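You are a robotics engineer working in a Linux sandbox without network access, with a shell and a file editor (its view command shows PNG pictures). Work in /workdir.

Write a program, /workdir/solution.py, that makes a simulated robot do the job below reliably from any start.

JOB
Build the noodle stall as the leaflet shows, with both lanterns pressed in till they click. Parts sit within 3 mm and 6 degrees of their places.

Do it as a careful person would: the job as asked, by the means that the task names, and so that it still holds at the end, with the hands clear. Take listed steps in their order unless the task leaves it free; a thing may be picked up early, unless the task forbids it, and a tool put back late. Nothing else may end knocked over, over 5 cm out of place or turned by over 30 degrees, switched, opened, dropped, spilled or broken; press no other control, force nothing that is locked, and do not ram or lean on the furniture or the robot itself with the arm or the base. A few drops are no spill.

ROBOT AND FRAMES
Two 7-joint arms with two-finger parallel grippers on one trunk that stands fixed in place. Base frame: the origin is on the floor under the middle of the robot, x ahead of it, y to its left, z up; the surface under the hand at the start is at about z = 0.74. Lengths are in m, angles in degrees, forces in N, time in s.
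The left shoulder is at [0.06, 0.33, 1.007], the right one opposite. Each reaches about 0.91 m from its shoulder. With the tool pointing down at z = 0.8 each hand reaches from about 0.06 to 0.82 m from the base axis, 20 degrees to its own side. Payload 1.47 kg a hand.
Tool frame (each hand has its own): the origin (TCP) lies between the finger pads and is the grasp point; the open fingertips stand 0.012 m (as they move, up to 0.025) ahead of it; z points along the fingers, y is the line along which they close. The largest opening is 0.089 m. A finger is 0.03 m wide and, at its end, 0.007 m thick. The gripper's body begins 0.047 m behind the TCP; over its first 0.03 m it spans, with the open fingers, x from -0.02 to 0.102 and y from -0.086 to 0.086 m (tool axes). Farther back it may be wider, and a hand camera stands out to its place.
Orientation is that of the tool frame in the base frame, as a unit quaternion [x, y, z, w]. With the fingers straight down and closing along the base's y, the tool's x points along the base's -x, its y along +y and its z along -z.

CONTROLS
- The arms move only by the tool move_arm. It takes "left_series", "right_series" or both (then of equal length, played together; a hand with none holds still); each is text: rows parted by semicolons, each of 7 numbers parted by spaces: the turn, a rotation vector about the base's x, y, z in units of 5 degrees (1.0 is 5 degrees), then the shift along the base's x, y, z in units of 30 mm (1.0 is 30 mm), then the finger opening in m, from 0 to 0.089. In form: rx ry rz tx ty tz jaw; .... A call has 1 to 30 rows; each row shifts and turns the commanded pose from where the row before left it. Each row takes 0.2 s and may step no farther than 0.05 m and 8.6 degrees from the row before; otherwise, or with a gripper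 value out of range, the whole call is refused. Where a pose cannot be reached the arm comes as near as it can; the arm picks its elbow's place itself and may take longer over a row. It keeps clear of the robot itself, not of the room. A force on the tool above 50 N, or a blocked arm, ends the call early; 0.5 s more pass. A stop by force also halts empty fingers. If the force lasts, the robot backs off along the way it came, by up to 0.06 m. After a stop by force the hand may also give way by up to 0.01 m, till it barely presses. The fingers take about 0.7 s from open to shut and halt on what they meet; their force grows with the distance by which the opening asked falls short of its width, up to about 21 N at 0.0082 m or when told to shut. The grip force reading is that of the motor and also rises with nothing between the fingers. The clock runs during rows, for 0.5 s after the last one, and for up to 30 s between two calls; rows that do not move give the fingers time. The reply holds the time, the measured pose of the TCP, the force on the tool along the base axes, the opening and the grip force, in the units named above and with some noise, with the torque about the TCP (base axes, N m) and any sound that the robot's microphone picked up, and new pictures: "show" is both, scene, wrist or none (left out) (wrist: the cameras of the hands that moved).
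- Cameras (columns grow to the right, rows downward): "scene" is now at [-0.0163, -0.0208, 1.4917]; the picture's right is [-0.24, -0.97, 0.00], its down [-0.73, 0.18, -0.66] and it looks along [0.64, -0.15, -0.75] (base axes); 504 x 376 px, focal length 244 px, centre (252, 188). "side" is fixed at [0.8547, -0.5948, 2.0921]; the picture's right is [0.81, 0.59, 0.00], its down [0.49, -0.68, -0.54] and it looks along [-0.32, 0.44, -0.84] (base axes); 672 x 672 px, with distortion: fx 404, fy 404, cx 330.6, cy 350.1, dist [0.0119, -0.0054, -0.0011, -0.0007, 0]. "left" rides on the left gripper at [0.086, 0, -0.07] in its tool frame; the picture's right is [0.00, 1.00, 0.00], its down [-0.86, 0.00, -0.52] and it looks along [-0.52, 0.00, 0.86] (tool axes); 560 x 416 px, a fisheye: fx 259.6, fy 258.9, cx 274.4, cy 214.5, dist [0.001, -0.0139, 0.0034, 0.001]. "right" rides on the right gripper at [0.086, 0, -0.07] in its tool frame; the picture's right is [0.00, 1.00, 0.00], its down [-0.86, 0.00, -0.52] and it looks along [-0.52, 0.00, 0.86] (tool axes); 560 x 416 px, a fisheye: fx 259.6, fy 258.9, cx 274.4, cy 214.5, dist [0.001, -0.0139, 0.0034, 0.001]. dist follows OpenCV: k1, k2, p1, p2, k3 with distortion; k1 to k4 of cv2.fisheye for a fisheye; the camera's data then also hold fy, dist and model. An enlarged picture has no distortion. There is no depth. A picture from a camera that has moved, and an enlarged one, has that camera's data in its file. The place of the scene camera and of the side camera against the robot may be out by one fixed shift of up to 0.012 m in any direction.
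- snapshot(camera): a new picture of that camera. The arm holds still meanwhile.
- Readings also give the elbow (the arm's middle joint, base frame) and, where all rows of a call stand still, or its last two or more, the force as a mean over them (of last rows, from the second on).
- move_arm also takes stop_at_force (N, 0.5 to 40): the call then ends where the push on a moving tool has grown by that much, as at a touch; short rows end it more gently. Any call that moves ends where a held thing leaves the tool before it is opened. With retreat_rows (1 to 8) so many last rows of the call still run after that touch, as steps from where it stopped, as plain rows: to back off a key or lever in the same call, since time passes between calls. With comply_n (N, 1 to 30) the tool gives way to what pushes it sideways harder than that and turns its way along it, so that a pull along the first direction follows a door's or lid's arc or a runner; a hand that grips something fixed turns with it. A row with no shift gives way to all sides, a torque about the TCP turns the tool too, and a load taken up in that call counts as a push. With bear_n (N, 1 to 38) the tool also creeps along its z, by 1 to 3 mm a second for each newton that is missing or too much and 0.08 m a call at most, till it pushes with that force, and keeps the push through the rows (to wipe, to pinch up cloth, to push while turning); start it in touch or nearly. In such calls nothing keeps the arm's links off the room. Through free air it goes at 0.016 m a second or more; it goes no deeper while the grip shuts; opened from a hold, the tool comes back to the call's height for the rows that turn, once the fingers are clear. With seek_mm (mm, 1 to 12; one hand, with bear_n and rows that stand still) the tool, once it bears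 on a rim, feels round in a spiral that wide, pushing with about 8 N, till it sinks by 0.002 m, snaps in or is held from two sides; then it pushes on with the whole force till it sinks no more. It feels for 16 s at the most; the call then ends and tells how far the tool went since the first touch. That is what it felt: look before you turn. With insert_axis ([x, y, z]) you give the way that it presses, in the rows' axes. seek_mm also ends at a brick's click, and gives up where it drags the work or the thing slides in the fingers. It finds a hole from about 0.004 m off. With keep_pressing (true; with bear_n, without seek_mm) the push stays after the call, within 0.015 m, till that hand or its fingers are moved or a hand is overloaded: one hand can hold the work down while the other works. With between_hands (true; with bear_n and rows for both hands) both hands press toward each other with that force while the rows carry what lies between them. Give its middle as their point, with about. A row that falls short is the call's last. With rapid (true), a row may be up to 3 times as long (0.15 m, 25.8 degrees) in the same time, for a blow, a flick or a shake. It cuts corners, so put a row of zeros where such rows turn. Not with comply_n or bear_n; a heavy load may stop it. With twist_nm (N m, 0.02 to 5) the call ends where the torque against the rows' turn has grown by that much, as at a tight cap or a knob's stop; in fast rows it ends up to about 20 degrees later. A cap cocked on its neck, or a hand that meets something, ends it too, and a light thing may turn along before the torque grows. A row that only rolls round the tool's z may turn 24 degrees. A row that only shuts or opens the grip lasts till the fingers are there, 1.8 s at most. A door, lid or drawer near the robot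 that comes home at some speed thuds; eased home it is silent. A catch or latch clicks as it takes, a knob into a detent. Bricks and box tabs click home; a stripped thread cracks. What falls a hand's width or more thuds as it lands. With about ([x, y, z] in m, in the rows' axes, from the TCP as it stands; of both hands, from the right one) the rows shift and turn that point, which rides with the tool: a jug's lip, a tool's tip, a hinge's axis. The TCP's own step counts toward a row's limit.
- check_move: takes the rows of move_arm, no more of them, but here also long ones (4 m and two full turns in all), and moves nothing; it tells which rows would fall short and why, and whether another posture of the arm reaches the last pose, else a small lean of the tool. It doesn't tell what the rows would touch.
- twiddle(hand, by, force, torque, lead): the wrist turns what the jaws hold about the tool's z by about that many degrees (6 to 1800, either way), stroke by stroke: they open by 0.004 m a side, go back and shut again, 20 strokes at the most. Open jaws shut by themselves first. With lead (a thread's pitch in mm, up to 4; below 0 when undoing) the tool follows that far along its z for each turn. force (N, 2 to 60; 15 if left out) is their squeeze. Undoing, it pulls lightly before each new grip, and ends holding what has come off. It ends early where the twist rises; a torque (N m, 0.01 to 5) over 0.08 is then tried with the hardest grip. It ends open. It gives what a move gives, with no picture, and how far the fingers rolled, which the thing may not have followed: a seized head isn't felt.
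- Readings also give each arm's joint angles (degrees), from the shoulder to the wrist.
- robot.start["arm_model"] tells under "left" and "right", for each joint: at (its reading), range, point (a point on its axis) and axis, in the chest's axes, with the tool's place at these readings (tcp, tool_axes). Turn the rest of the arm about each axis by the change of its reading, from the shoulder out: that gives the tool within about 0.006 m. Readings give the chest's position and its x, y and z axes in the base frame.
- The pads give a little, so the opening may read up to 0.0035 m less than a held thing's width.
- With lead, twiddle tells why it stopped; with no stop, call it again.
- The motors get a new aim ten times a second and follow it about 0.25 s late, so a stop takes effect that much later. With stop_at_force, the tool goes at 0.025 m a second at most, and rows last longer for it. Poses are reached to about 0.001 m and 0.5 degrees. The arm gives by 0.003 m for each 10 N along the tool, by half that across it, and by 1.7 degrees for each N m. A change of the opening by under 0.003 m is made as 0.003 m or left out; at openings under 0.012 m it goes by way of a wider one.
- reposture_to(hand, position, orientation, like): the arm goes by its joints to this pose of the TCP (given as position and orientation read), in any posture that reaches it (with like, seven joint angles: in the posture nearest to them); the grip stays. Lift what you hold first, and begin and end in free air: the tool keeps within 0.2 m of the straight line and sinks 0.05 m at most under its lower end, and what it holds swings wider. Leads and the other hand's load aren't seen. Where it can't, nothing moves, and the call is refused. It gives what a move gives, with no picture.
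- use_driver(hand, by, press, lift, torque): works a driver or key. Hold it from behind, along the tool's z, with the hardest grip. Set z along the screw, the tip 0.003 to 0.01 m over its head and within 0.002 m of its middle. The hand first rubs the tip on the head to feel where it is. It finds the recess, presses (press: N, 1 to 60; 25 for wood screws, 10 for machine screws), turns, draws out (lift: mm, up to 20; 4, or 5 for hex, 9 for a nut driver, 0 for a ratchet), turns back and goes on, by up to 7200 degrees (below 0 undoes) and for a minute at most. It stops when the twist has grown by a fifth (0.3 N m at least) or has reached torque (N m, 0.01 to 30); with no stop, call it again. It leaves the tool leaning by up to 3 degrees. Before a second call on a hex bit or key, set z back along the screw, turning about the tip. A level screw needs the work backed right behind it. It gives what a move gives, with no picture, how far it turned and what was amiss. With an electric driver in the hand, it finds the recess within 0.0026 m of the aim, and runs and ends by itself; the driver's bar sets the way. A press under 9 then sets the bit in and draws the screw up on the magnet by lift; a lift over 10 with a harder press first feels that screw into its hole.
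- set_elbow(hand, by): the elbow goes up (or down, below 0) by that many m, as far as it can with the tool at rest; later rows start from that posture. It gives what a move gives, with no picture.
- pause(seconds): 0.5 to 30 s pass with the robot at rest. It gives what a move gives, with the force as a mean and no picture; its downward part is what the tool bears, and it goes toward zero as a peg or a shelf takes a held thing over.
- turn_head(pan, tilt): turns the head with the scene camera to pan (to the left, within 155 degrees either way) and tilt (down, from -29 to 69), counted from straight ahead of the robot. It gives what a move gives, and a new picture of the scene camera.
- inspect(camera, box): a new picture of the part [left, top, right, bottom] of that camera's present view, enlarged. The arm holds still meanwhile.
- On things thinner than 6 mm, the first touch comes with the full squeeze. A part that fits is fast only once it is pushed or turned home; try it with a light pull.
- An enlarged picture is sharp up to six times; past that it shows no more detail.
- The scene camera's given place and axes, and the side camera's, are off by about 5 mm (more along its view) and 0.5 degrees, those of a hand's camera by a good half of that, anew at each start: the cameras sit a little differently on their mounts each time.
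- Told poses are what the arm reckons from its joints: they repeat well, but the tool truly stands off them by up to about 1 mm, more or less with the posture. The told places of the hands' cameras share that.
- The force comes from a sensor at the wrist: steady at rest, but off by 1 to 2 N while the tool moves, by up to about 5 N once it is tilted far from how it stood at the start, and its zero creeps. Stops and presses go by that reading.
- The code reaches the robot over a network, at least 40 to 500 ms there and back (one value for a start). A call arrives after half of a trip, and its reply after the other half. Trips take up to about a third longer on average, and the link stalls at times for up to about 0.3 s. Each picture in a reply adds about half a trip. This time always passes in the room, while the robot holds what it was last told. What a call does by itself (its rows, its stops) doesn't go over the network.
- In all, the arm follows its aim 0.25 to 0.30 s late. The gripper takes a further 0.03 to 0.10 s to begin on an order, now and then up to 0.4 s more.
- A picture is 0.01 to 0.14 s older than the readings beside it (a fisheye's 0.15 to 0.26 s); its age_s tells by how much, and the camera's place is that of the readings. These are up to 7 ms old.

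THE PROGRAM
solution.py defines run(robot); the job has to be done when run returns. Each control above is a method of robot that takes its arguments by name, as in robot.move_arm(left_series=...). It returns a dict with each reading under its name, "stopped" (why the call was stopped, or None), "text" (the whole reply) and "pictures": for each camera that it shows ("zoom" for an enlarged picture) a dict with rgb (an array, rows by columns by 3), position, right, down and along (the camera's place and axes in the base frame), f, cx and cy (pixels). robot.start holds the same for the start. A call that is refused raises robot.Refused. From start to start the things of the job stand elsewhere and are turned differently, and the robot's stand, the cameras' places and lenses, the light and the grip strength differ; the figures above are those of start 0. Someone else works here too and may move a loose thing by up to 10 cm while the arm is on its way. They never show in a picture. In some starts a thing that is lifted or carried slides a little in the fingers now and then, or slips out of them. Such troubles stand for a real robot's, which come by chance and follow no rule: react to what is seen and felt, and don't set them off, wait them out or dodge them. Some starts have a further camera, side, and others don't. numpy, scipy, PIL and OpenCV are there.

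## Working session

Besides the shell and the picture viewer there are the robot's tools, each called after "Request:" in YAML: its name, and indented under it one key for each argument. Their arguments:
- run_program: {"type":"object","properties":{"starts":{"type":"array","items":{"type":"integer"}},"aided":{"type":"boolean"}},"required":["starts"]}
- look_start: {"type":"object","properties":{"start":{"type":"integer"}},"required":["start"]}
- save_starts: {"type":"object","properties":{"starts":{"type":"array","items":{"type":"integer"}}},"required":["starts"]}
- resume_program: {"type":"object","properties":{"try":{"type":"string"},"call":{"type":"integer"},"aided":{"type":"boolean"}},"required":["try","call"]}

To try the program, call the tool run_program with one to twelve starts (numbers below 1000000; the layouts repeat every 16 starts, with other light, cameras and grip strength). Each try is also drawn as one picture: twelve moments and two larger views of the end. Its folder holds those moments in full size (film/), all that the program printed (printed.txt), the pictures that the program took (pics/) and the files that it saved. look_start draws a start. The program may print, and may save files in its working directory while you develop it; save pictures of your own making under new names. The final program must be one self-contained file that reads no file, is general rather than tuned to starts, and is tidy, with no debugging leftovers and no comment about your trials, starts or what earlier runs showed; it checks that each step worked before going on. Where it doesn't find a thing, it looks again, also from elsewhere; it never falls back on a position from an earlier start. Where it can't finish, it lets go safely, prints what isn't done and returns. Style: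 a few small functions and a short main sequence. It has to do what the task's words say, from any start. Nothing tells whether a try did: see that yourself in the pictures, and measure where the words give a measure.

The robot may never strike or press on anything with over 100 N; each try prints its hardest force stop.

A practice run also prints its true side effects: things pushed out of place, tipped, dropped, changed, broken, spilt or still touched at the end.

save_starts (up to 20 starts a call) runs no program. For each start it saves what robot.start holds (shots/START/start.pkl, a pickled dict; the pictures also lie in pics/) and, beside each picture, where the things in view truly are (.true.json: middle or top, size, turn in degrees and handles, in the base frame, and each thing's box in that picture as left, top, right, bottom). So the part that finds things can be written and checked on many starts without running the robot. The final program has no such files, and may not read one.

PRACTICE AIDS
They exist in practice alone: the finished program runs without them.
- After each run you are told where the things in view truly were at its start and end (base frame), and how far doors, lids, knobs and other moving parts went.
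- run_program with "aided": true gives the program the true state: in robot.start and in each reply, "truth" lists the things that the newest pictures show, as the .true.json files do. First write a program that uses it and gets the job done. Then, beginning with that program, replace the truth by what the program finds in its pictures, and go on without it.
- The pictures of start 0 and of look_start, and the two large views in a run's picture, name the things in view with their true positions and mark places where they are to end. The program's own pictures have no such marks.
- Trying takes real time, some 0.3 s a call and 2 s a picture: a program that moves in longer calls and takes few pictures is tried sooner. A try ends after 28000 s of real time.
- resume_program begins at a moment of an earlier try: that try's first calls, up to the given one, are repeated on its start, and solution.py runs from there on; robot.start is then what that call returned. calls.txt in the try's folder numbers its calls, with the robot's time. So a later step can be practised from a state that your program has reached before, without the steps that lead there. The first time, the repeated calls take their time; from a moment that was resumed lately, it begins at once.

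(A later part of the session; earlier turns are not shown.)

```bash
cd /workdir; cat src/g_job.py
```

```text
# ---------------------------------------------------------------- the job

def choose(bench, kind, goal):
    """The best next transfer toward getting a part of that kind to the goal, and the part that it moves."""
    loose = [part for part in bench.parts if part.goal is None]
    spare = [part for part in loose if part.kind is kind]
    for part in loose:
        if part.T is None or part.lost:
            bench.search(part)
    options = [(plan_direct(part, goal, bench.arms, bench.ground(part)), part) for part in spare]
    if all(move.cost > 12 for move, _ in options):
        options += [(plan_detour(part, goal, bench.arms, bench.mat, bench.ground(part)), part) for part in spare]
    if all(move.cost > 35 for move, _ in options) and not kind.round:
        options += [(plan_handover(part, goal, bench.arms, bench.ground(part)), part) for part in spare]
    move, part = min(options, key=lambda option: option[0].cost)
    if move.arm:
        return move, part
    for other in blockers(bench, part, loose):
        place = bench.base.T @ next(place for sort, place in STEPS if sort is other.kind)
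        move = plan_detour(other, place, bench.arms, bench.mat, bench.ground(other))
        if move.arm:
            return move, other
    move = plan_drag(part, bench.arms, bench.ground(part), bench.floor)
    if move.arm:
        return move, part
    part.lost = True
    raise Trouble(f"there is no way to grip the {kind.name}")


def can_grip(bench, part, without):
    """Whether a hand could take hold of the part if these things were not there."""
    start = Station(part.kind, part.T, makeshift_grips(part.kind), bench.ground(part, *without))
    return bool(plan_transfer(start, start, bench.arms).arm)


def blockers(bench, part, loose):
    """The loose parts that keep the hands from this one, nearest first."""
    near = sorted(loose, key=lambda other: norm(other.corners - part.hub, axis=1).min())[:7]
    near = [other for other in near if other is not part]
    if not can_grip(bench, part, near):
        return []
    for other in near[::-1]:
        rest = [each for each in near if each is not other]
        near = rest if can_grip(bench, part, rest) else near
    return near


def approach(bench, kind, goal):
    """Bring the open hand over the part to take next and make sure of it. Returns the part and its transfer."""
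    for again in range(6):
        move, part = choose(bench, kind, goal)
        arm, before, least = move.arm, part.T, 0.5 - 0.03 * again if again or part.kind.round else 0.78
        if arm.twisted():
            bench.park(arm)
        arm.jaw = LOOKING_JAW
        part.failed_takes.append((arm, move.here))
        bench.travel(arm, raised(move.here, bench.headroom(arm, move.here, 45)), [move.here])
        view, others = arm.look(part.corners), bench.things(part)
        twins = [(part.overturned(), SPOTTED)] if part.kind.twin and part.T[2, 2] < 0.9 else []
        if measure(part, [view], others, (STEADY, RESTING), rivals=twins) < least:
            part.T, part.lost = before, True
        elif twins and upside_down(part, view, others):
            part.T = part.overturned()
        elif max(map(norm, part.error(before))) < 6:
            return part, move._replace(here=part.T @ inv(before) @ move.here)
        part.failed_takes.pop()
    raise Trouble(f"the {kind.name} does not stay in its place")


def take(part, move):
    """Grip the part as planned, and lift it. For one that lies flat or low, the fingertips first feel for the floor."""
    arm, here, flat = move.arm, move.here, not part.kind.round and abs(part.T[2, 0]) > 0.9
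    low = move.grip.width < 14 and carry(here, fingertip(move.grip.width) * Z)[2] < part.corners[:, 2].min() + 7
    if flat and abs(here[2, 1]) < 0.05:
        here = pose(here[:3, 3], swing(here[:3, 1], here[:3, 1] * (1, 1, 0))) @ pose(turn=rotvec(here))
    way, gap = (here[:3, 2], 25) if abs(here[2, 1]) > 0.3 else (-Z, 15)
    entry, arm.jaw = pose(-gap * way) @ here, move.grip.opening
    arm.settle(raised(entry, max(arm.T[2, 3] - entry[2, 3], 5)), 0.6)

    def left():
        return dot((here - arm.T)[:3, 3], way)

    if arm.lower(arm.aim[2, 3] - entry[2, 3], 6, 5) or arm.lower(left() + 10 * (flat or low), 5, 2, way):
        if left() > 2.5:
            raise Trouble(f"the fingers met something on the way to the {part.kind.name}")
        arm.move(pose(-max(1.5, fingertip(move.grip.width) - fingertip(arm.jaw) + 0.5) * way) @ arm.aim)
    clasp(part, move._replace(here=here))
    part.origin = part.T
    part.failed_takes.clear()
    arm.move(raised(arm.aim, 25), 4)


def clasp(part, move):
    """Shut the hand, which has come to its pose round the part, and see that it has hold of it."""
    arm, width, offset = move.arm, move.grip.width, inv(move.arm.T) @ move.here
    if abs(offset[1, 3]) > 2.5:
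        raise Trouble(f"the hand does not get to the {part.kind.name}")
    arm.grip(max(width - part.kind.squeeze, 0))
    if not max(arm.jaw + 2, width - 3.5 if move.final else 0) < arm.width < width + 2:
        part.lost = True
        raise Trouble(f"the fingers missed the {part.kind.name}")
    arm.load, arm.span = part, arm.width
    arm.hold = arm.first_hold = pose(offset[:3, 3] * (1, 0, 1), rotvec(offset) * Y) @ inv(move.here) @ part.T


def drag(part, move):
    """Set the shut fingers lightly on the part, and draw it along."""
    arm, part.lost = move.arm, True
    arm.grip(0)
    arm.settle(raised(move.here, 10), 0.6)
    if arm.lower(15, 3, 1):
        shift = (move.there - move.here)[:3, 3] * (1, 1, 0)
        arm.move(raised(arm.aim, -1.5))
        arm.lower(norm(shift), 10, 3, unit(shift))
    arm.move(raised(arm.aim, 30), 6)


def hand_over(bench, move):
    """Hold the part out, and let the other hand take it."""
    giver, taker, grip, part = move.arm, move.relay.arm, move.relay.grip, move.arm.load
    bench.travel(giver, move.there)
    taker.jaw, ground = LOOKING_JAW, bench.ground()
    waits = part.T @ grip.pose @ pose(np.outer(range(-60, -200, -20), Z))
    if not bench.steer(taker, waits[np.argmax(ground.rise(taker, waits, taker.outline()) < 0)], [move.relay.here]):
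        raise Trouble(f"the {taker.side} hand cannot come to the other")
    try:
        taker.move(waits[0])
        measure(part, [giver.look(part.corners)], [taker.hand()], (HELD, SLID), giver.T)
        giver.hold = inv(giver.T) @ part.T
        if measure(part, [taker.look(part.corners)], [giver.hand()], [(4, 4, 4, 1.5, 1.5, 1.5)]) < 0.4:
            raise Trouble(f"the {part.kind.name} is not to be seen in the hand")
        T, taker.jaw = part.T @ grip.pose, grip.opening + 6
        taker.settle(T @ pose(-30 * Z), 0.6)
        if taker.lower(30, 4, 3, T[:3, 2]):
            raise Trouble(f"the fingers met something on the way to the {part.kind.name}")
        clasp(part, move.relay._replace(here=T))
        x, y, _ = carry(part.origin, part.kind.hub)
        giver.load, part.origin = None, pose((x, y, bench.floor(None)), rotvec(move.relay.there @ taker.hold))
    finally:
        holder, free = (taker, giver) if taker.load else (giver, taker)
        free.grip(min(free.width + 2 * GAP, WIDEST_JAW))
        free.move(free.aim @ pose(-90 * Z), 8)
        bench.park(free)
        bench.busy = holder


def adapt(bench, kind, seat, views):
    """The seat, moved along with the parts that bear it as the pictures show them."""
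    bearers = [part for part in bench.parts if part.kind is kind.bearer and part.goal is not None and part.kind.bearer]
    meant, found = [], []
    for part in bearers:
        seen = Thing(part.kind, part.T)
        if fit(seen, views, bench.things(part), STEADY) > 0.6 and seen.sits(part.goal):
            part.T = seen.T
        marks = part.kind.hub + np.outer(PAIR, 50 * Y)
        meant.append(carry(part.aligned(part.goal), marks))
        found.append(carry(part.T, marks))
    if not bearers:
        return seat
    meant, found = np.concatenate(meant), np.concatenate(found)
    a, b = ((points - points.mean(0))[:, :2] @ (1, 1j) for points in (meant, found))
    return pose(found.mean(0), np.angle(np.vdot(a, b), deg=True) * Z) @ pose(-meant.mean(0)) @ seat


def sight(bench, arm, seat, enough=0.78):
    """Measure how the part lies in the hand and where its seat is. Returns that seat."""
    part = arm.load
    views = bench.watch(arm, np.r_[part.corners, carry(seat, part.shape.corners)])
    rivals = [(raised(part.T, -slip), SLID) for slip in (7, 14, 21)] + [(arm.T @ arm.first_hold, HELD)]
    if measure(part, views, bench.things(part), (HELD, SLID, SLID * (2, 1, 2, 1, 2, 1)), arm.T, rivals, enough) < 0.5:
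        raise Trouble(f"the {part.kind.name} is not to be seen in the hand")
    arm.hold = inv(arm.T) @ part.T
    return adapt(bench, part.kind, seat, views)


def push_home(arm, T, seeking):
    """From just over the seat, take the tool down to this pose. Returns whether the part went in.

    With seeking it feels round for the hole if need be, which may drag the base along.
    """
    kind = arm.load.kind

    def height():
        return arm.T[2, 3] - T[2, 3]

    if not arm.descend(raised(T, kind.sink + 5), 3):
        return False
    arm.settle(arm.aim)
    if kind.bearer is POST and not (arm.dab(5) and arm.dab(7)):
        return False
    arm.lower(height() + 4, 6, 1)
    if arm.jaw:
        arm.grip(0)
    if height() > (3 if kind is LANTERN else 1.5):
        arm.press(7)
    if seeking and not kind.bearer and height() > kind.sink - 2.5:
        arm.seek(3, 6)
    if kind is LANTERN:
        return height() < 6.5 and (arm.press(20) or arm.press(28) or height() < 0.8)
    return height() < 2.5


def insert(bench, arm, seat):
    """Put the held part into its seat. A card goes in by the corner under the hand's camera first."""
    part, kind, sink = arm.load, arm.load.kind, arm.load.kind.sink
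    T, lead = seat @ inv(arm.hold), -kind.lead * np.sign(arm.hold[0, 1]) * X
    bench.travel(arm, raised(T, bench.headroom(arm, T, sink + 15)), [T])
    for tried, aside in enumerate((0, 0, -0.6, 0.6, -1.2, 1.2, -0.3, 0.3)):
        T = sight(bench, arm, seat) @ pose(aside * X, lead) @ inv(arm.hold)
        if arm.aim[2, 3] - T[2, 3] > sink + 32:
            if not arm.descend(raised(T, sink + 15), 5):
                raise Trouble(f"the {part.kind.name} met something over its place")
            T = sight(bench, arm, seat) @ pose(aside * X, lead) @ inv(arm.hold)
        if push_home(arm, T, tried > 2) and (kind is LANTERN or part.sits(sight(bench, arm, seat, 0.6))):
            return
        arm.move(raised(arm.aim, max(T[2, 3] + sink + 8 - arm.T[2, 3], 8)), 3)
    raise Trouble(f"the {part.kind.name} does not go in")


def let_go(bench, arm):
    """Open the hand and take it up clear of the part. The tall wall is first stood upright between loose fingers."""
    kind, arm.load, opening = arm.load.kind, None, min(max(arm.span + 2 * GAP, 16), WIDEST_JAW)
    arm.grip(opening)
    if kind is MENU:
        arm.grip(arm.span + 2)
        arm.grip(opening)
    arm.move(raised(arm.aim, 20), 4)
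    arm.move(raised(arm.aim, bench.headroom(arm, arm.aim, 20)))
    arm.grip(LOOKING_JAW)


def set_down(bench, arm, T):
    """Put the held part down on the mat, with the tool in about this pose."""
    bench.travel(arm, raised(T, bench.headroom(arm, T, 20)), [T])
    arm.settle(arm.aim, 0.8)
    arm.lower(arm.T[2, 3] - T[2, 3] - 4, 6, 5) or arm.lower(16, 4, 1)
    arm.load.lost = True
    let_go(bench, arm)


def put_back(bench, arm):
    """Put the held part down where it came from or, if the arm cannot get there, on a free place."""
    for T in islice(plan_put_back(arm, bench.mat, bench.ground(arm.load)), 6):
        with suppress(Trouble):
            set_down(bench, arm, T)
        if not arm.load:
            return
    raise DeadEnd(f"there is no place to put the {arm.load.kind.name} down")


def back_off(bench):
    """After a mishap: take the working hand straight up, and rid it of what it holds."""
    arm = bench.busy
    if arm:
        arm.aim = arm.T
        if not arm.load and arm.width > arm.jaw + 1.5:
            arm.grip(min(max(arm.width + 6, 16), WIDEST_JAW))
        arm.follow(steps_to(arm.aim, raised(arm.aim, bench.headroom(arm, arm.aim, 30)), 6))
        if arm.load:
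            put_back(bench, arm)


def confirm(bench, part, goal, least):
    """Measure a part that has left the hand. Returns whether it sits at the goal."""
    part.lost = fit(part, bench.watch(bench.arms[0], part.corners), bench.things(part), STEADY) < least
    return not part.lost and part.sits(goal)


def fallen_in(bench, kind, goal):
    """The part, if there is one, that slipped out of the fingers over the goal and now sits there."""
    for part in bench.parts:
        if part.lost and part.kind is kind and norm(part.error(goal)[0][:2]) < 10:
            part.T = part.aligned(goal)
            if confirm(bench, part, goal, 0.8) and kind is not LANTERN:
                return part
    return None


def advance(bench, kind, goal):
    """Make one move toward getting a part of that kind to the goal. Returns the part if it sits there now."""
    part, move = approach(bench, kind, goal)
    if not move.grip:
        drag(part, move)
        return None
    take(part, move)
    if move.relay:
        hand_over(bench, move)
        move = move.relay
    arm = move.arm
    if not move.final:
        part.detours += 1
        set_down(bench, arm, move.there)
        return None
    part.failed_puts.append((arm, move.there))
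    insert(bench, arm, Thing(kind, move.there @ arm.hold).aligned(goal))
    let_go(bench, arm)
    return part if confirm(bench, part, goal, 0.5) or kind is LANTERN else None


def build_in(bench, kind, goal):
    for _ in range(12):
        try:
            part = fallen_in(bench, kind, goal) or advance(bench, kind, goal)
            if part:
                part.T, part.goal, part.lost = part.T if kind.bearer else part.aligned(goal), goal, False
                return
        except Trouble as trouble:
            print(f"Trying again: {trouble}.")
            back_off(bench)
    raise DeadEnd(f"the {kind.name} could not be put in")


def prepare(bench):
    bench.find_base()
    bench.find_leaflet()
    for rank, arm in enumerate(sorted(bench.arms, key=lambda arm: norm(arm.shoulder - bench.base.hub))):
        bench.calibrate(arm, rank == 0)
    bench.survey()


def unfinished(bench):
    """The leaflet's steps that are still to do."""
    steps = [(kind, goal if bench.base.T is None else bench.base.T @ goal) for kind, goal in STEPS]
    return [(kind, goal) for kind, goal in steps
            if not any(part.kind is kind and np.array_equal(part.goal, goal) for part in bench.parts)]


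def build(bench):
    for kind, goal in unfinished(bench):
        build_in(bench, kind, goal)


def withdraw(bench):
    """Lay down what is still held, and take the working hand away from the stall."""
    with suppress(Trouble, DeadEnd):
        back_off(bench)
    with suppress(Trouble):
        if bench.busy:
            bench.park(bench.busy)


def run(robot):
    bench = Bench(robot)
    try:
        prepare(bench)
        build(bench)
    except (Trouble, DeadEnd, robot.Refused) as reason:
        print(f"Stopping: {reason}.")
    withdraw(bench)
    missing = [kind.name for kind, _ in unfinished(bench)]
    print(f"Not put in: {', '.join(missing)}." if missing else "The stall is built.")
```

```bash
cd /workdir; cat src/a_geometry.py src/b_kit.py
```

```text
"""Build the noodle stall in the leaflet's order.

Every part has a model made of convex solids. Parts are found by their colours, measured by
fitting the model's edges to the hand cameras' pictures, and put in with guarded moves.
Lengths are in mm, angles in degrees, and poses are 4 x 4 matrices.
"""
from collections import namedtuple
from contextlib import suppress
from functools import cached_property, lru_cache
from itertools import cycle, islice, product

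import cv2
import numpy as np
from numpy.linalg import inv, norm
from scipy.spatial import ConvexHull
from scipy.spatial.transform import Rotation

X, Y, Z = np.eye(3)


class Trouble(Exception):
    """A step did not work."""


class DeadEnd(Exception):
    """Trying again will not help."""


# ---------------------------------------------------------------- poses and solids

def first(entry):
    return entry[0]


def dot(a, b):
    return np.einsum("...i,...i", a, b)


def unit(v):
    return v / np.sqrt(dot(v, v) + 1e-30)[..., None]


def pose(at=(0, 0, 0), turn=(0, 0, 0)):
    """Pose from a position and a rotation vector; stacks of them give a stack of poses."""
    at, turn = np.broadcast_arrays(np.asarray(at, float), np.asarray(turn, float))
    T = np.zeros(at.shape[:-1] + (4, 4))
    turns = Rotation.from_rotvec(turn.reshape(-1, 3).copy(), degrees=True)
    T[..., :3, :3] = turns.as_matrix().reshape(at.shape + (3,))
    T[..., :3, 3], T[..., 3, 3] = at, 1
    return T


def spins(angles):
    return pose(turn=np.multiply.outer(angles, Z))


def rotvec(T):
    return Rotation.from_matrix(T[..., :3, :3]).as_rotvec(degrees=True)


def angle(a, b):
    return np.degrees(np.arctan2(norm(np.cross(a, b), axis=-1), dot(a, b)))


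def swing(a, b):
    """Rotation vector of the shortest turn from direction a to direction b."""
    return unit(np.cross(a, b) + 1e-7 * np.cross(a, X + 2 * Y)) * angle(a, b)[..., None]


def carry(T, points):
    moved = np.atleast_2d(points) @ np.swapaxes(T[..., :3, :3], -1, -2) + T[..., None, :3, 3]
    return moved[..., 0, :] if np.ndim(points) == 1 else moved


def raised(T, height):
    return pose(np.multiply.outer(height, Z)) @ T


def along_edges(edges, step):
    """Evenly spaced points on the edges, and the edges' directions there."""
    ways = edges[:, 1] - edges[:, 0]
    ends = np.cumsum(norm(ways, axis=1))
    marks = np.arange(step / 2, ends[-1] if len(ends) else 0, step)
    i = np.searchsorted(ends, marks)
    return edges[i, 1] - unit(ways[i]) * (ends[i] - marks)[:, None], unit(ways[i])


class Solid:
    """A convex solid lofted through rings. An edge is two ends and two face normals."""

    def __init__(self, colour, *rings):
        v = np.array(rings, float)
        w = np.roll(v, -1, 1)
        sides = unit(np.cross((w - v)[:-1] + (w - v)[1:], np.diff(v + w, axis=0)))
        caps = unit(np.cross(v, w).sum(1))[:, None].repeat(v.shape[1], 1)
        faces = np.concatenate([-caps[:1], sides, caps[-1:]])
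        around = np.stack([v, w, faces[:-1], faces[1:]], 2)
        lengthwise = np.stack([v[:-1], v[1:], sides, np.roll(sides, 1, 1)], 2)
        self.colour, self.corners = colour, v.reshape(-1, 3)
        self.edges = np.concatenate([around, lengthwise]).reshape(-1, 4, 3)
        self.hull = ConvexHull(self.corners)
        self.planes = np.unique(self.hull.equations.round(5), axis=0)
        self.centre = self.corners.mean(0)
        self.radius = norm(self.corners - self.centre, axis=1).max()

    def depth(self, points):
        """How far inside the solid each point lies."""
        return -(points @ self.planes[:, :3].T + self.planes[:, 3]).max(-1)

    def hides(self, points, eye):
        outside = points @ self.planes[:, :3].T + self.planes[:, 3] + 0.3
        slope = (eye - points) @ self.planes[:, :3].T
        crossing = -outside / np.where(slope == 0, 1e-9, slope)
        return np.where(slope < 0, crossing, 0).max(1) < np.where(slope >= 0, crossing, 1).min(1)

    def mesh(self, step):
        """Points all over the surface, about this far apart."""
        points = []
        for triangle in self.corners[self.hull.simplices]:
            count = int(2 * np.ptp(triangle, axis=0).max() / step) + 1
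            a, b = np.array([ab for ab in product(range(count + 1), repeat=2) if sum(ab) <= count]).T / count
            points.append(np.c_[a, b, 1 - a - b] @ triangle)
        points = np.concatenate(points)
        return points[np.unique((points / step).round(), axis=0, return_index=True)[1]]

    def skin(self, area):
        """Points strewn over the surface, one for each such area, and their normals."""
        rng = np.random.default_rng(0)
        triangles = self.corners[self.hull.simplices]
        sizes = norm(np.cross(*(triangles[:, 1:] - triangles[:, :1]).swapaxes(0, 1)), axis=1) / 2
        i = np.searchsorted(np.cumsum(sizes), np.arange(area / 2, sizes.sum(), area))
        weights = rng.dirichlet(np.ones(3), len(i))
        return (triangles[i] * weights[..., None]).sum(1), self.hull.equations[i, :3]


class Shape:
    """Solids, with the outlines of holes and prints (marks) on their faces, and the prints' colour (ink)."""

    def __init__(self, *solids, marks=(), ink=None):
        facing = [0 * m + 0.9 * unit(np.cross(m, np.roll(m, -1, 0)).sum(0)) for m in marks]
        rims = [np.stack([m, np.roll(m, -1, 0), normal, normal], 1) for m, normal in zip(marks, facing)]
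        self.solids = solids
        self.edges = np.concatenate([s.edges for s in solids] + rims)
        self.corners = np.concatenate([s.corners for s in solids])
        area = sum(s.hull.area for s in solids) / 300
        skins = [s.skin(area) for s in solids]
        self.skin, self.normals = (np.concatenate(column) for column in zip(*skins))
        self.colours = np.repeat([s.colour for s in solids], [len(p) for p, _ in skins])
        for mark in marks if ink else ():
            self.colours[((self.skin > mark.min(0) - 0.5) & (self.skin < mark.max(0) + 0.5)).all(1)] = ink

    @cached_property
    def outline(self):
        """Points on the corners, edges and faces, close enough together that no part can pass between them."""
        sharp = self.edges[dot(self.edges[:, 2], self.edges[:, 3]) < 0.85]
        faces = [s.mesh(s.radius ** 0.5) for s in self.solids]
        points = np.concatenate([self.corners, along_edges(sharp, 5)[0], *faces])
        return points[np.max([s.depth(points) for s in self.solids], 0) < 0.5]

    def contains(self, points, margin=0):
        return any((s.depth(points) > -margin).any() for s in self.solids)


def circle(radius, z, x=0, y=0):
    a = np.radians(np.arange(0, 360, 15))
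    return np.c_[np.cos(a), np.sin(a), 0 * a] * radius + (x, y, z)


def oblong(dx, dy, z, x=0, y=0):
    return np.array([(-1, -1, 0), (1, -1, 0), (1, 1, 0), (-1, 1, 0)]) * (dx / 2, dy / 2, 0) + (x, y, z)


def box(colour, dx, dy, bottom, top, x=0, y=0):
    return Solid(colour, oblong(dx, dy, bottom, x, y), oblong(dx, dy, top, x, y))


def lathe(colour, *profile, x=0, y=0):
    return Solid(colour, *(circle(radius, z, x, y) for radius, z in profile))


def sheet(colour, thickness, *outline):
    """A flat piece standing across x, from its outline in (y, z)."""
    return Solid(colour, *([(x, y, z) for y, z in outline] for x in (-thickness / 2, thickness / 2)))


def beam(colour, length, *outline):
    """A piece lying along y, from its outline in (x, z)."""
    return Solid(colour, *([(x, y, z) for x, z in outline] for y in (length / 2, -length / 2)))


# ---------------------------------------------------------------- the kit

WOOD, BROWN, BLUE, RED, TEAL, BLACK, WHITE, MAT, PALE, CARD, TABLE, KNOWN = range(12)
MAT_TOP, TABLE_TOP = -18, -27
PAIR = (-1, 1)


class Kind:
    """A sort of part. It stands on its origin and is gripped across its x axis at its hub.

    colour    what it is searched by
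    middle    the point round which that colour shows
    bites     how far the fingertips may pass the hub, best first
    shifts    how far along y from the hub it may be gripped
    asides    how far from the middle of the pads the hub may lie
    sink      how far it goes down from meeting the stall until it is seated
    turns     the turns about z that leave it the same
    downs     its directions that can point down when it lies about, the steadiest first
    tips      directions that may point down when it is let go, for it to tip over from there
    bearer    the sort of part that it rests on, if that is not the base
    holds     other places (y, z) and directions across which it can be gripped to move it aside or hand it over
    twin      whether only small edges at its ends tell it from itself upside down
    lead      how far it is tilted about x as it goes in
    play      how far to the side of its seat it may seem to be when it is in
    squeeze   how much narrower than it the fingers are told to shut
    """

    def __init__(self, name, shape, colour, hub=0, width=0, bites=(), shifts=(0,), asides=(0,), sink=12,
                 turns=(0, 180), downs=(-Z, X), tips=(), bearer=None, holds=(), twin=False, lead=0, play=4,
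                 squeeze=99, middle=()):
        self.name, self.shape, self.colour, self.hub, self.width = name, shape, colour, hub * Z, width
        self.bites, self.shifts, self.asides, self.holds, self.squeeze = bites, shifts, asides, holds, squeeze
        self.sink, self.bearer, self.twin, self.lead, self.play = sink, bearer, twin, lead, play
        self.middle = np.array(middle or (self.hub if len(turns) > 2 else shape.skin.mean(0)))
        self.turns, self.round = spins(turns), len(turns) > 2
        self.rests = [self.stand(self.face(down)) for down in downs]
        self.leans = [self.stand(carry(pose(turn=tilt * Y), -Z)) for tilt in range(-69, 70, 23)]
        self.stages = [(T, T) for T in self.rests[:2]] + [(self.stand(down), self.rests[0]) for down in tips]

    def face(self, down):
        """The normal of the side on which it comes to rest when that direction is turned down."""
        planes = ConvexHull(self.shape.corners).equations
        clearance = -(planes[:, :3] @ self.shape.skin.mean(0) + planes[:, 3])
        return planes[np.argmax(planes[:, :3] @ down / clearance), :3]

    def stand(self, down):
        """Its pose on a level floor at z = 0, with that direction down and its middle over the origin."""
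        T = pose(turn=swing(down, -Z)) @ pose(-self.middle)
        return raised(T, -carry(T, self.shape.corners)[:, 2].min())


def card(colour, length, height, prints, ink, axis=Y):
    """A piece of card with prints, outlined as (z, y), on its front (-x) and, turned about the axis, on its back."""
    y, faces = length / 2, pose(height / 2 * Z, [0 * axis, 180 * axis]) @ pose((-2, 0, -height / 2), -90 * Y)
    return Shape(sheet(colour, 4, (2 - y, 0), (y - 2, 0), (y, 2), (y, height), (-y, height), (-y, 2)),
                 marks=[carry(face, outline) for outline in prints for face in faces], ink=ink)


def rails(x, y, length, gap):
    return [box(WOOD, 6, length, MAT_TOP, MAT_TOP + 12.5, x + side * (gap + 6) / 2, y) for side in PAIR]


def bushing(x, y, radius):
    return lathe(WOOD, (radius, MAT_TOP), (radius, MAT_TOP + 12), x=x, y=y)


ANY = range(0, 360, 15)
STOOL = Kind("stool", Shape(lathe(WOOD, (4, 0), (5, 1), (5, 32)),
                            lathe(BLUE, (12, 32), (12, 40.4), (10.6, 42))),
             BLUE, 36.5, 24, (8, 5, 3), asides=(0, -7, 7), turns=ANY, downs=(X, Z, -Z), tips=[X + Z / 2],
             holds=[(0, 22, X), (0, 14, X), (0, 5, X)])
LANTERN = Kind("lantern", Shape(lathe(WOOD, (2, 0), (3, 1.2), (3, 12)), lathe(BLACK, (5.5, 12), (5.5, 16)),
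                                lathe(BLACK, (3.25, 16), (3.25, 46)), lathe(BLACK, (6, 78), (6, 81)),
                                lathe(RED, (6, 46), (9.9, 49.1), (10.5, 50.2), (11.95, 56), (11.95, 68),
                                      (10.5, 73.8), (9.9, 74.9), (6, 78))),
               RED, 62, 24, (10, 7, 4), asides=(0, -7, 7), turns=ANY, downs=(X,), squeeze=5.5,
               holds=[(0, 22, X), (0, 14, X), (0, 6, X)])
POST = Kind("post", Shape(lathe(WOOD, (4.5, 0), (6, 1.5), (6, 124)), lathe(WOOD, (3.5, 124), (3.5, 134), (1.9, 136))),
            WOOD, 110, 12, (22, 10, 4), asides=(0, -7, 7, -11, 11), turns=ANY, downs=(X,),
            holds=[(0, 62, X), (0, 20, X)], twin=True)
BLOCK = Kind("counter block", Shape(Solid(BROWN, oblong(19, 129, 0), oblong(22, 132, 1.5), oblong(22, 132, 52))),
             BROWN, 42, 22, (12, 6), (0, -15, 15), holds=list(product((-58, 58), [26], (X, Z))), twin=True)
PLANK = Kind("counter plank", Shape(box(WOOD, 36, 188, 0, 7),
                                    marks=[circle(11.5, 7), circle(6.75, 7, y=80), circle(6.75, 7, y=-80)]),
             WOOD, 3.5, 36, (7.5, 4.5), (0, -20, 20), sink=72, downs=(-Z,), bearer=POST, lead=1.5)
POT = Kind("pot", Shape(lathe(BLACK, (10, 0), (11, 1), (11, 22)), lathe(WOOD, (12, 22), (12, 24), (3, 27)),
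                        lathe(WOOD, (3, 27), (3, 31))),
           (WOOD, BLACK), 22, 24, (10, 6, 3), asides=(0, -7, 7), sink=7, turns=ANY, bearer=PLANK)
GABLE = Kind("gable beam", Shape(sheet(BROWN, 14, (-54, 16), (54, 16), (54, 27.7), (0, 50.4), (-54, 27.7)),
                                 box(BROWN, 14, 112.4, 0, 16),
                                 *(box(BROWN, 14, 7.7, 0, 6, y=side * 60.05) for side in PAIR),
                                 *(box(BROWN, 14, 5.1, 0, 16, y=side * 66.45) for side in PAIR)),
             BROWN, 34, 14, (12, 6), (0, -12, 12), bearer=POST, holds=[(-44, 16, Z), (44, 16, Z)])
CURTAIN = Kind("curtain", Shape(box(WOOD, 5.8, 186.5, 30, 42), box(BLACK, 2, 139, 0, 30)),
               WOOD, 36, 6, (9, 5), (0, -15, 15), sink=10, turns=(0,), downs=(X, -X), bearer=GABLE,
               holds=[(-88, 36, Z), (88, 36, Z)])
ROOF = Kind("roof", Shape(beam(TEAL, 200, (-72, 3.6), (-72, 0), (0, 30.2), (0, 33.8)),
                          beam(TEAL, 200, (0, 33.8), (0, 30.2), (72, 0), (72, 3.6)),
                          box(BROWN, 14, 200, 30.6, 49.3), marks=[oblong(4.5, 85.2, 49.3)]),
            TEAL, 42, 14, (8, 5, 2), (0, -20, 20), sink=18, turns=(0,), downs=(-Z,), bearer=GABLE, play=2.5)
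MENU = Kind("menu wall", card(CARD, 136, 108, [oblong(37.3, 12.8, 0, 78.4, 17.73 * (i - 2.5)) for i in range(6)], PALE),
            (WOOD, PALE), 98, 4, (15, 8), (0, -15, 15), turns=(0,), downs=(X,), twin=True, lead=1.2,
            holds=[(-58, 54, X), (58, 54, X), (0, 10, X)])
WINDOW = Kind("window wall", card(CARD, 64, 78, [oblong(13.5, 14.8, 0, z, y) for z in (33.7, 48.7, 63.7)
                                                 for y in (-15.9, 0, 15.9)], PALE),
              (WOOD, PALE, WHITE), 68, 4, (15, 8), (0, -22, 22), downs=(X,), twin=True, lead=2.4, squeeze=12,
              holds=[(0, 10, Y), (0, 30, Y), (-22, 39, Z), (22, 39, Z)])
SIGN = Kind("sign", card(PALE, 84, 42, [circle(1, 0) * (6, 7.7, 0) + (24, -26.7, 0)], RED, Z),
            (PALE, WHITE, RED, BROWN), 32, 4, (12, 6), (0, -18, 18), sink=8, turns=(0,), downs=(X,), bearer=ROOF,
            holds=[(-34, 21, Z), (34, 21, Z), (0, 10, Y)], twin=True, lead=2, squeeze=12, middle=(-2, -26.7, 24))

# The base and the bench round it, measured from the middle of the four post holes.
PLATE = box(WOOD, 170, 200, MAT_TOP, 0, x=-20)
BASE = Kind("base", Shape(PLATE, marks=[
    *(circle(6.2, 0, x, y) for x in (-48, 48) for y in (-80, 80)),
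    *(circle(5.2, 0, -87, y) for y in (-46, 0, 46)), *(circle(3.15, 0, -87, y) for y in (-86, 86)),
    *(oblong(65.1, 4.4, 0, 5, y) for y in (-80, 80)), oblong(4.4, 137.1, 0, 48), oblong(23.2, 133.2, 0, -48)]),
    WOOD, turns=(0,), downs=(-Z,))
BENCH = Kind("bench", Shape(
    box(MAT, 327, 836, TABLE_TOP, MAT_TOP, x=-75.5),
    *(box(WOOD, 48, 8, MAT_TOP, -8, -210, y) for y in (-40, 50)),
    *rails(-163, -270, 111, 3), *rails(-115, 300, 110, 4.5), *rails(-211, 300, 68, 4.5),
    *rails(-163, 250, 50, 4.5), *rails(-163, 350, 50, 4.5),
    *(bushing(55, y, 12) for y in (-165, -225, -285, -345)), *(bushing(-5, y, 11) for y in (-165, -225, -285)),
    bushing(-5, -345, 9), bushing(-65, -345, 9),
    box(BLUE, 280, 270, TABLE_TOP, 80, 245, -490), box(WHITE, 1200, 100, TABLE_TOP, 2000, 0, -675)), MAT)
BASE_ON_MAT = Kind("base", Shape(PLATE, *(box(MAT, 170, 40, TABLE_TOP, MAT_TOP, -20, y) for y in (-125, 125))),
                   WOOD, turns=(0,), downs=(-Z,))
LEAFLET = Kind("leaflet", Shape(beam(WHITE, 420, (0, 0), (130, 0), (125.5, 269))), WHITE, turns=(0,), downs=(-Z,))

# What is packed: in a rack (x, y, z) or loose (None).
PACKED = [(ROOF, None), (BLOCK, None), *[(GABLE, None)] * 2, *[(LANTERN, None)] * 2, *[(STOOL, None)] * 3,
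          (POT, None), (PLANK, (-210, 5, -8)), (CURTAIN, (-163, -270, MAT_TOP)), (MENU, (-115, 300, MAT_TOP)),
          (SIGN, (-211, 300, MAT_TOP)), *((WINDOW, (-163, y, MAT_TOP)) for y in (250, 350)),
          *((POST, (55, y, MAT_TOP)) for y in (-165, -225, -285, -345))]

# The leaflet's steps: what goes where on the base.
STEPS = [(BLOCK, pose((-48, 0, -12))), *((STOOL, pose((-87, y, -12))) for y in (0, 46, -46)),
         (MENU, pose((48, 0, -12))), *((WINDOW, pose((5, y, -12), 90 * Z)) for y in (-80, 80)),
         *((POST, pose((x, y, -12))) for x in (48, -48) for y in (80, -80)),
         (PLANK, pose((-48, 0, 40))),
         (POT, pose((-48, 0, 40))), *((LANTERN, pose((-87, y, -12))) for y in (86, -86)),
         *((GABLE, pose((0, y, 112), 90 * Z)) for y in (80, -80)),
         (CURTAIN, pose((-60, 0, 88))), (ROOF, pose((0, 0, 133))), (SIGN, pose((0, 0, 174.3)))]


class Thing:
    """A part, or anything else that is in the way, and where it is (None: not known)."""

    def __init__(self, kind, T=None):
        self.kind, self.shape, self.T, self.goal, self.lost = kind, kind.shape, T, None, False
        self.origin, self.detours, self.failed_takes, self.failed_puts = None, 0, [], []

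    @property
    def hub(self):
        return carry(self.T, self.kind.hub)

    @property
    def corners(self):
        return carry(self.T, self.shape.corners)

    def overturned(self):
        return self.T @ pose(self.shape.solids[0].corners[:, 2].max() * Z, 180 * Y)

    def aligned(self, goal):
        """Of the poses that are as good as the goal, the one nearest to the present pose."""
        choices = goal @ (spins(np.arange(0, 360, 0.25)) if self.kind.round else self.kind.turns)
        return choices[np.argmin(norm(rotvec(inv(choices) @ self.T), axis=1))]

    def error(self, goal):
        """How far its middle is from that pose, and by how much it is turned from it."""
        offset = inv(self.aligned(goal)) @ self.T
        middle = (self.shape.corners.min(0) + self.shape.corners.max(0)) / 2
        return carry(offset, middle) - middle, norm(rotvec(offset))

    def sits(self, seat):
        """Whether it is down in that seat, as far as pictures can tell."""
        shift, turn = self.error(seat)
        return norm(shift[:2]) < self.kind.play and abs(shift[2]) < 2.8 and turn < 5
```

```bash
cd /workdir; cat src/f_bench.py
```

```text
# ---------------------------------------------------------------- the bench

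SHOULDER = Kind("shoulder", Shape(lathe(WHITE, (85, -400), (85, 70))), WHITE, downs=())
TABLE_HEIGHT = 740
SPOTS = [(-180, -170, 20), (-180, -420, 20), (80, -420, 20), (80, -170, 20),
         (40, 100, 20), (20, 320, 20), (-180, 320, 20), (-180, 70, 20)]

# How far a pose may be off, in shifts and turns.
TUMBLED = (7, 7, 7, 10, 10, 7)                  # a part that fell
SPOTTED = (3, 3, 3, 4, 4, 5)                    # one that was just found by its colour
RESTING = (4, 4, 1.5, 2, 2, 5)                  # one that was seen from afar
STEADY = (1, 1, 0.7, 0.7, 0.7, 1)               # one that stands in a known place
HELD = (2, 0.7, 2, 1.5, 3, 1.5)                 # one in the hand, along the tool's axes
SLID = np.array((7, 0.7, 7, 1.5, 10, 1.5))      # one that slid in the fingers
TIED = (2, 2, 1.5, 0.1, 0.1, 0.3)               # the base, since a camera last saw it
SHOVED = (8, 8, 1.5, 0.1, 0.1, 2.5)             # the base, when it has slid on the mat


class Bench:
    """What the robot knows of its bench, and its means of looking and moving there."""

    def __init__(self, robot):
        self.head, self.arms, self.busy = Head(robot), [Arm(robot, "right"), Arm(robot, "left")], None
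        self.base, self.leaflet, self.parts = Thing(BASE), Thing(LEAFLET), [Thing(kind) for kind, _ in PACKED]
        self.slide = np.eye(4)

    @property
    def mat(self):
        return self.base.T @ self.slide

    def things(self, *without):
        """Everything whose place is known, but for these."""
        fixed = [Thing(SHOULDER, pose(arm.shoulder)) for arm in self.arms] + [Thing(BENCH, self.mat)]
        fixed += [arm.hand() for arm in self.arms if arm.load and arm.load not in without]
        return [t for t in fixed + [self.base, self.leaflet] + self.parts if t.T is not None and t not in without]

    def ground(self, *without):
        return Ground(self.things(*without), self.base.T[2, 3] + TABLE_TOP)

    def floor(self, points, level=None):
        """The height of the table, mat or base under these points (NaN off the table); the mat's for None."""
        if level:
            return level if points is None else np.where(norm(points[:, :2], axis=1) < 1000, level, np.nan)
        if points is None:
            return self.base.T[2, 3] + MAT_TOP
        x, y, _ = carry(inv(self.base.T), points[:, :2] @ np.eye(2, 3)).T
        zones = [(abs(x + 20) < 85) & (abs(y) < 100), (abs(x + 75.5) < 163.5) & (abs(y) < 418),
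                 (abs(x - 50) < 335) & (abs(y) < 620) & ((x < 110) | (y > -360))]
        heights = self.base.T[2, 3] + np.select(zones, (0, MAT_TOP, TABLE_TOP), np.nan)
        if self.leaflet.T is not None:
            x, y, _ = carry(inv(self.leaflet.T), points[:, :2] @ np.eye(2, 3) + self.leaflet.T[2, 3] * Z).T
            heights[(x > 0) & (abs(y) < 210)] = np.nan
        return heights

    def headroom(self, arm, T, least):
        """How far over that pose the hand, and what it holds, is in free air."""
        return np.clip(self.ground(arm.load).rise(arm, T, arm.outline()), least, 300)

    def travel(self, arm, T, onward=()):
        """Take the hand, and what it holds, to that pose. The other arm is put out of the way first."""
        if self.busy not in (arm, None):
            self.park(self.busy)
        self.busy = arm
        self.arms.sort(key=lambda other: other is not arm)
        if not self.steer(arm, T, onward):
            self.park(arm)
            self.busy = arm
            if not self.steer(arm, T, onward):
                raise Trouble(f"there is no free way for the {arm.side} arm")

    def steer(self, arm, T, onward=()):
        arm.lift_elbow()
        path = route(arm, T, self.ground(arm.load), arm.outline(), onward)
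        if path and not arm.follow(path):
            raise Trouble(f"the {arm.side} arm did not get through")
        arm.lift_elbow()
        return bool(path)

    def parking(self, arm):
        """A pose out of the other arm's way, from which the hand's camera sees the base."""
        aside = np.clip(arm.shoulder[1], max(-250, self.base.T[1, 3] - 460 - arm.shoulder[1]), 250)
        at = arm.shoulder + (np.sqrt(310 ** 2 - aside ** 2), aside, 220)
        x, y, _ = self.base.hub - at
        return pose(at, np.degrees(np.arctan2(y, x)) * Z) @ pose(turn=-20 * Y) @ DOWN @ pose(200 * Z)

    def park(self, arm):
        arm.jaw = arm.jaw if arm.load else WIDEST_JAW
        if not self.steer(arm, self.parking(arm)):
            arm.move(raised(arm.aim, max(0, self.base.T[2, 3] + 380 - arm.T[2, 3])))
            arm.untwist()
            if not self.steer(arm, self.parking(arm)):
                raise Trouble(f"the {arm.side} arm cannot get out of the way")
        if arm.twisted():
            arm.untwist()
        self.busy = None

    def look_at(self, point, radius, distance=250, slant=22, roll=None, aside=0, arms=None, past=()):
        """Bring a hand camera before the point and picture what lies round it."""
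        arm, T = plan_look(point, arms or self.arms, self.ground(), self.things(*past), distance, slant, roll, aside)
        arm.jaw = LOOKING_JAW
        self.travel(arm, T)
        return arm.look(point + circle(radius, 0))

    def colours(self, view, known):
        """The view's colour names, with TABLE for what is pale beside the mat."""
        names = view.colours(known)
        pale = np.argwhere(np.isin(names, (PALE, WHITE)))
        on_mat = self.floor(view.on_level(pale[:, ::-1], self.floor(None))) > self.floor(None) - 1
        names[tuple(pale[~on_mat].T)] = TABLE
        return names

    def find(self, part, views):
        """Search the pictures for a part whose place is not known. Returns whether it was found."""
        kind, others, ground, fell = part.kind, self.things(part), self.ground(part), part.origin is not None
        colours, best = [self.colours(view, others) for view in views], (1.0, None)
        poses = guesses(kind, kind.rests + kind.leans * (fell and len(views) > 1), views, colours, self.floor)
        trials = [(T, spread) for T in (part.T, part.origin) if T is not None for spread in (SPOTTED, RESTING)]
        trials += [(T, SPOTTED) for T in poses if ground.has_room(part.shape, T)][:10]
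        for T in poses[:12] if fell else ():
            trials.append((T if ground.has_room(part.shape, T) else ground.lay(part.shape, T), TUMBLED))
        for part.T, spread in trials:
            support = fit(part, views, others, spread)
            support = support if spread is SPOTTED else fit(part, views, others, SPOTTED) - 0.05
            on_table = np.isfinite(self.floor(carry(part.T, part.shape.skin))).mean() > 0.7
            whole = not fell or any(view.shows(view.project(part.corners)).all() for view in views)
            if on_table and whole and support > (0.68 if fell and not kind.round else 0.55):
                fill = colour_fill(part.shape, part.T[None], views, colours)[0]
                best = max(best, (support + fill, part.T), key=first)
        part.T, part.lost = best[1], False
        if part.T is None:
            return False
        if kind is ROOF:
            part.T = max(part.T @ spins((0, 180)), key=lambda T: ribbing(T, views))
        sunk = self.floor(part.hub[None])[0] - part.corners[:, 2].min()
        part.T = raised(part.T, sunk if 0 < sunk < 4 else 0)
        return True

    def search(self, part):
        """Look for a part that is not where it was thought to be: there first, then all over the bench."""
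        spots, looks, views, before = carry(self.base.T, SPOTS), [], [], part.T
        if before is not None:
            last = np.r_[part.hub[:2], spots[0, 2]]
            spots = spots[np.argsort(norm(spots - last, axis=1))]
            looks += product([last], [(0, None), (35, -50), (35, 50)])
        looks += [*zip(spots, cycle([(0, None), (35, None)])), *zip(spots, cycle([(35, -90), (35, 90)]))]
        for spot, (slant, roll) in looks:
            part.T = before
            views.append(self.look_at(spot, 170, 260, slant, roll))
            if self.find(part, views[-3:]):
                return
        raise DeadEnd(f"the {part.kind.name} is not to be seen")

    def watch(self, arm, points):
        """Pictures of these points on the stall from this arm, the other arm and the head, all tied to the base."""
        whole, hand, result, changes = np.r_[carry(self.base.T, PLATE.corners), points], arm.hand(), [], []
        for eye in (*sorted(self.arms, key=lambda other: other is not arm), self.head):
            views, before = [eye.look(whole)] + ([eye.look(points)] if eye is arm else []), eye.drift
            for view in views:
                view.screens = [hand]
            if self.tie(eye, views) or eye is arm:
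                result += views
            hand.T = arm.T
            changes.append(inv(self.base.T) @ eye.drift @ inv(before) @ self.base.T)
        self.note_slide(np.array(changes), arm.load)
        return result

    def tie(self, eye, views):
        """Correct a camera's pose by the base, if its pictures show enough of that. Returns whether they do."""
        seen, others = Thing(BASE, self.base.T), self.things(self.base)
        shown = carry(inv(seen.T), visible_edges(seen, views[0], others)[0])[:, :2]
        if not len(shown) or np.ptp(shown, axis=0).min() < 50:
            return False
        if fit(seen, views, others, TIED) < 0.7:
            seen.T = self.base.T
            if measure(seen, views, others, (TIED, SHOVED)) < 0.55:
                return False
        change = self.base.T @ inv(seen.T)
        eye.correct(change)
        for view in views:
            view.T = change @ view.T
        return True

    def note_slide(self, changes, held):
        """Poses are reckoned from the base. So if most cameras saw it slide, what stayed behind is moved instead."""
        shift, turn = np.median(changes[:, :3, 3], 0) * (1, 1, 0), np.median(rotvec(changes), 0) * Z
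        if norm(shift) + 2 * norm(turn) > 1.2:
            self.slide = pose(shift, turn) @ self.slide
            change = self.base.T @ pose(shift, turn) @ inv(self.base.T)
            for thing in (self.leaflet, *self.parts):
                if thing.origin is not None:
                    thing.origin = change @ thing.origin
                if thing.T is not None and thing.goal is None and thing is not held:
                    thing.T = change @ thing.T

    def find_base(self):
        """Find the base with the head camera. If need be, turn the head and take the hands from before it."""
        for pan in (0, -30, 30, 0):
            for T in self.base_guesses(self.head.look())[:4]:
                self.base.T = self.spot_base(self.head.look(carry(T, circle(220, 0))))
                if self.base.T is not None:
                    return
            self.head.turn(pan)
            for arm in self.arms:
                arm.follow(steps_to(arm.aim, pose(arm.shoulder + (320, 0, 60), rotvec(arm.aim)), 20))
        raise Trouble("the base is not to be seen")

    def base_guesses(self, view):
        return guesses(BASE_ON_MAT, BASE_ON_MAT.rests, [view], [view.colours([])],
                       lambda points: self.floor(points, TABLE_HEIGHT))

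    def spot_base(self, view):
        return best_fit(BASE, self.base_guesses(view), [view], (8, 8, 5, 0, 0, 4), 0.6)

    def find_leaflet(self):
        """Clear the arms from before the head camera and find the leaflet, which stands behind the base."""
        for arm in self.arms:
            _, y, z = carry(inv(self.base.T), arm.T[:3, 3])
            arm.move(pose((0, max(0, -450 - y), max(0, 300 - z))) @ arm.aim)
        for arm in self.arms[::-1]:
            self.park(arm)
        view = self.head.look(carry(self.base.T, box(WHITE, 400, 600, -30, 280, 100).corners))
        fit(self.base, [view], [], (4, 4, 4, 0, 0, 2))
        poses = [self.base.T @ pose((x, y, TABLE_TOP), yaw * Z)
                 for x, y, yaw in product((120, 180), (-50, 0, 50, 100), (-4, 4, 12))]
        self.leaflet.T = best_fit(LEAFLET, poses, [view], (25, 20, 2, 0, 1, 5), 0.5)

    def calibrate(self, arm, leading):
        """Find how the hand's camera sits on its mount, and the base's pose, from several sides."""
        looks = [(30, -125, 0.5), (20, -60, -0.5), (25, 0, 0.5), (48, 60, 0), (30, 125, -0.5)]
        views, before = [], self.base.T
        for slant, roll, aside in looks if arm.roll < 0 else reversed(looks):
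            view = self.look_at(carry(self.base.T, -20 * X), 135, 240, slant, roll, aside, [arm], [self.base])
            seen = self.spot_base(view)
            if seen is not None:
                self.base.T = seen if leading else self.base.T
                views.append(view)
        if len(views) < 2:
            raise Trouble(f"the {arm.side} hand's camera does not show the base")
        told, seen = views[0].T, Thing(BASE, self.base.T)
        for _ in range(2):
            fit(seen, views, [], (4, 4, 4, 0.05, 0.05, 1), camera_spread=(3, 3, 3, 0.3, 0.3, 0.3))
        arm.correction = inv(told) @ views[0].T
        if leading:
            change, self.base.T = seen.T @ inv(before), seen.T
            self.head.correct(change)
            if self.leaflet.T is not None:
                self.leaflet.T = change @ self.leaflet.T
        arm.correct(self.base.T @ inv(seen.T))

    def survey(self):
        """Look over the whole bench for the parts."""
        views = [self.look_at(spot, 200, 300) for spot in carry(self.base.T, SPOTS)]
        if self.leaflet.T is not None:
            fit(self.leaflet, views, self.things(self.leaflet), (12, 8, 0.5, 0, 0.5, 2))
        for part, (_, rack) in zip(self.parts, PACKED):
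            part.T = rack and self.base.T @ pose(rack)
        for part in self.parts:
            if part.T is None:
                self.find(part, views)
```

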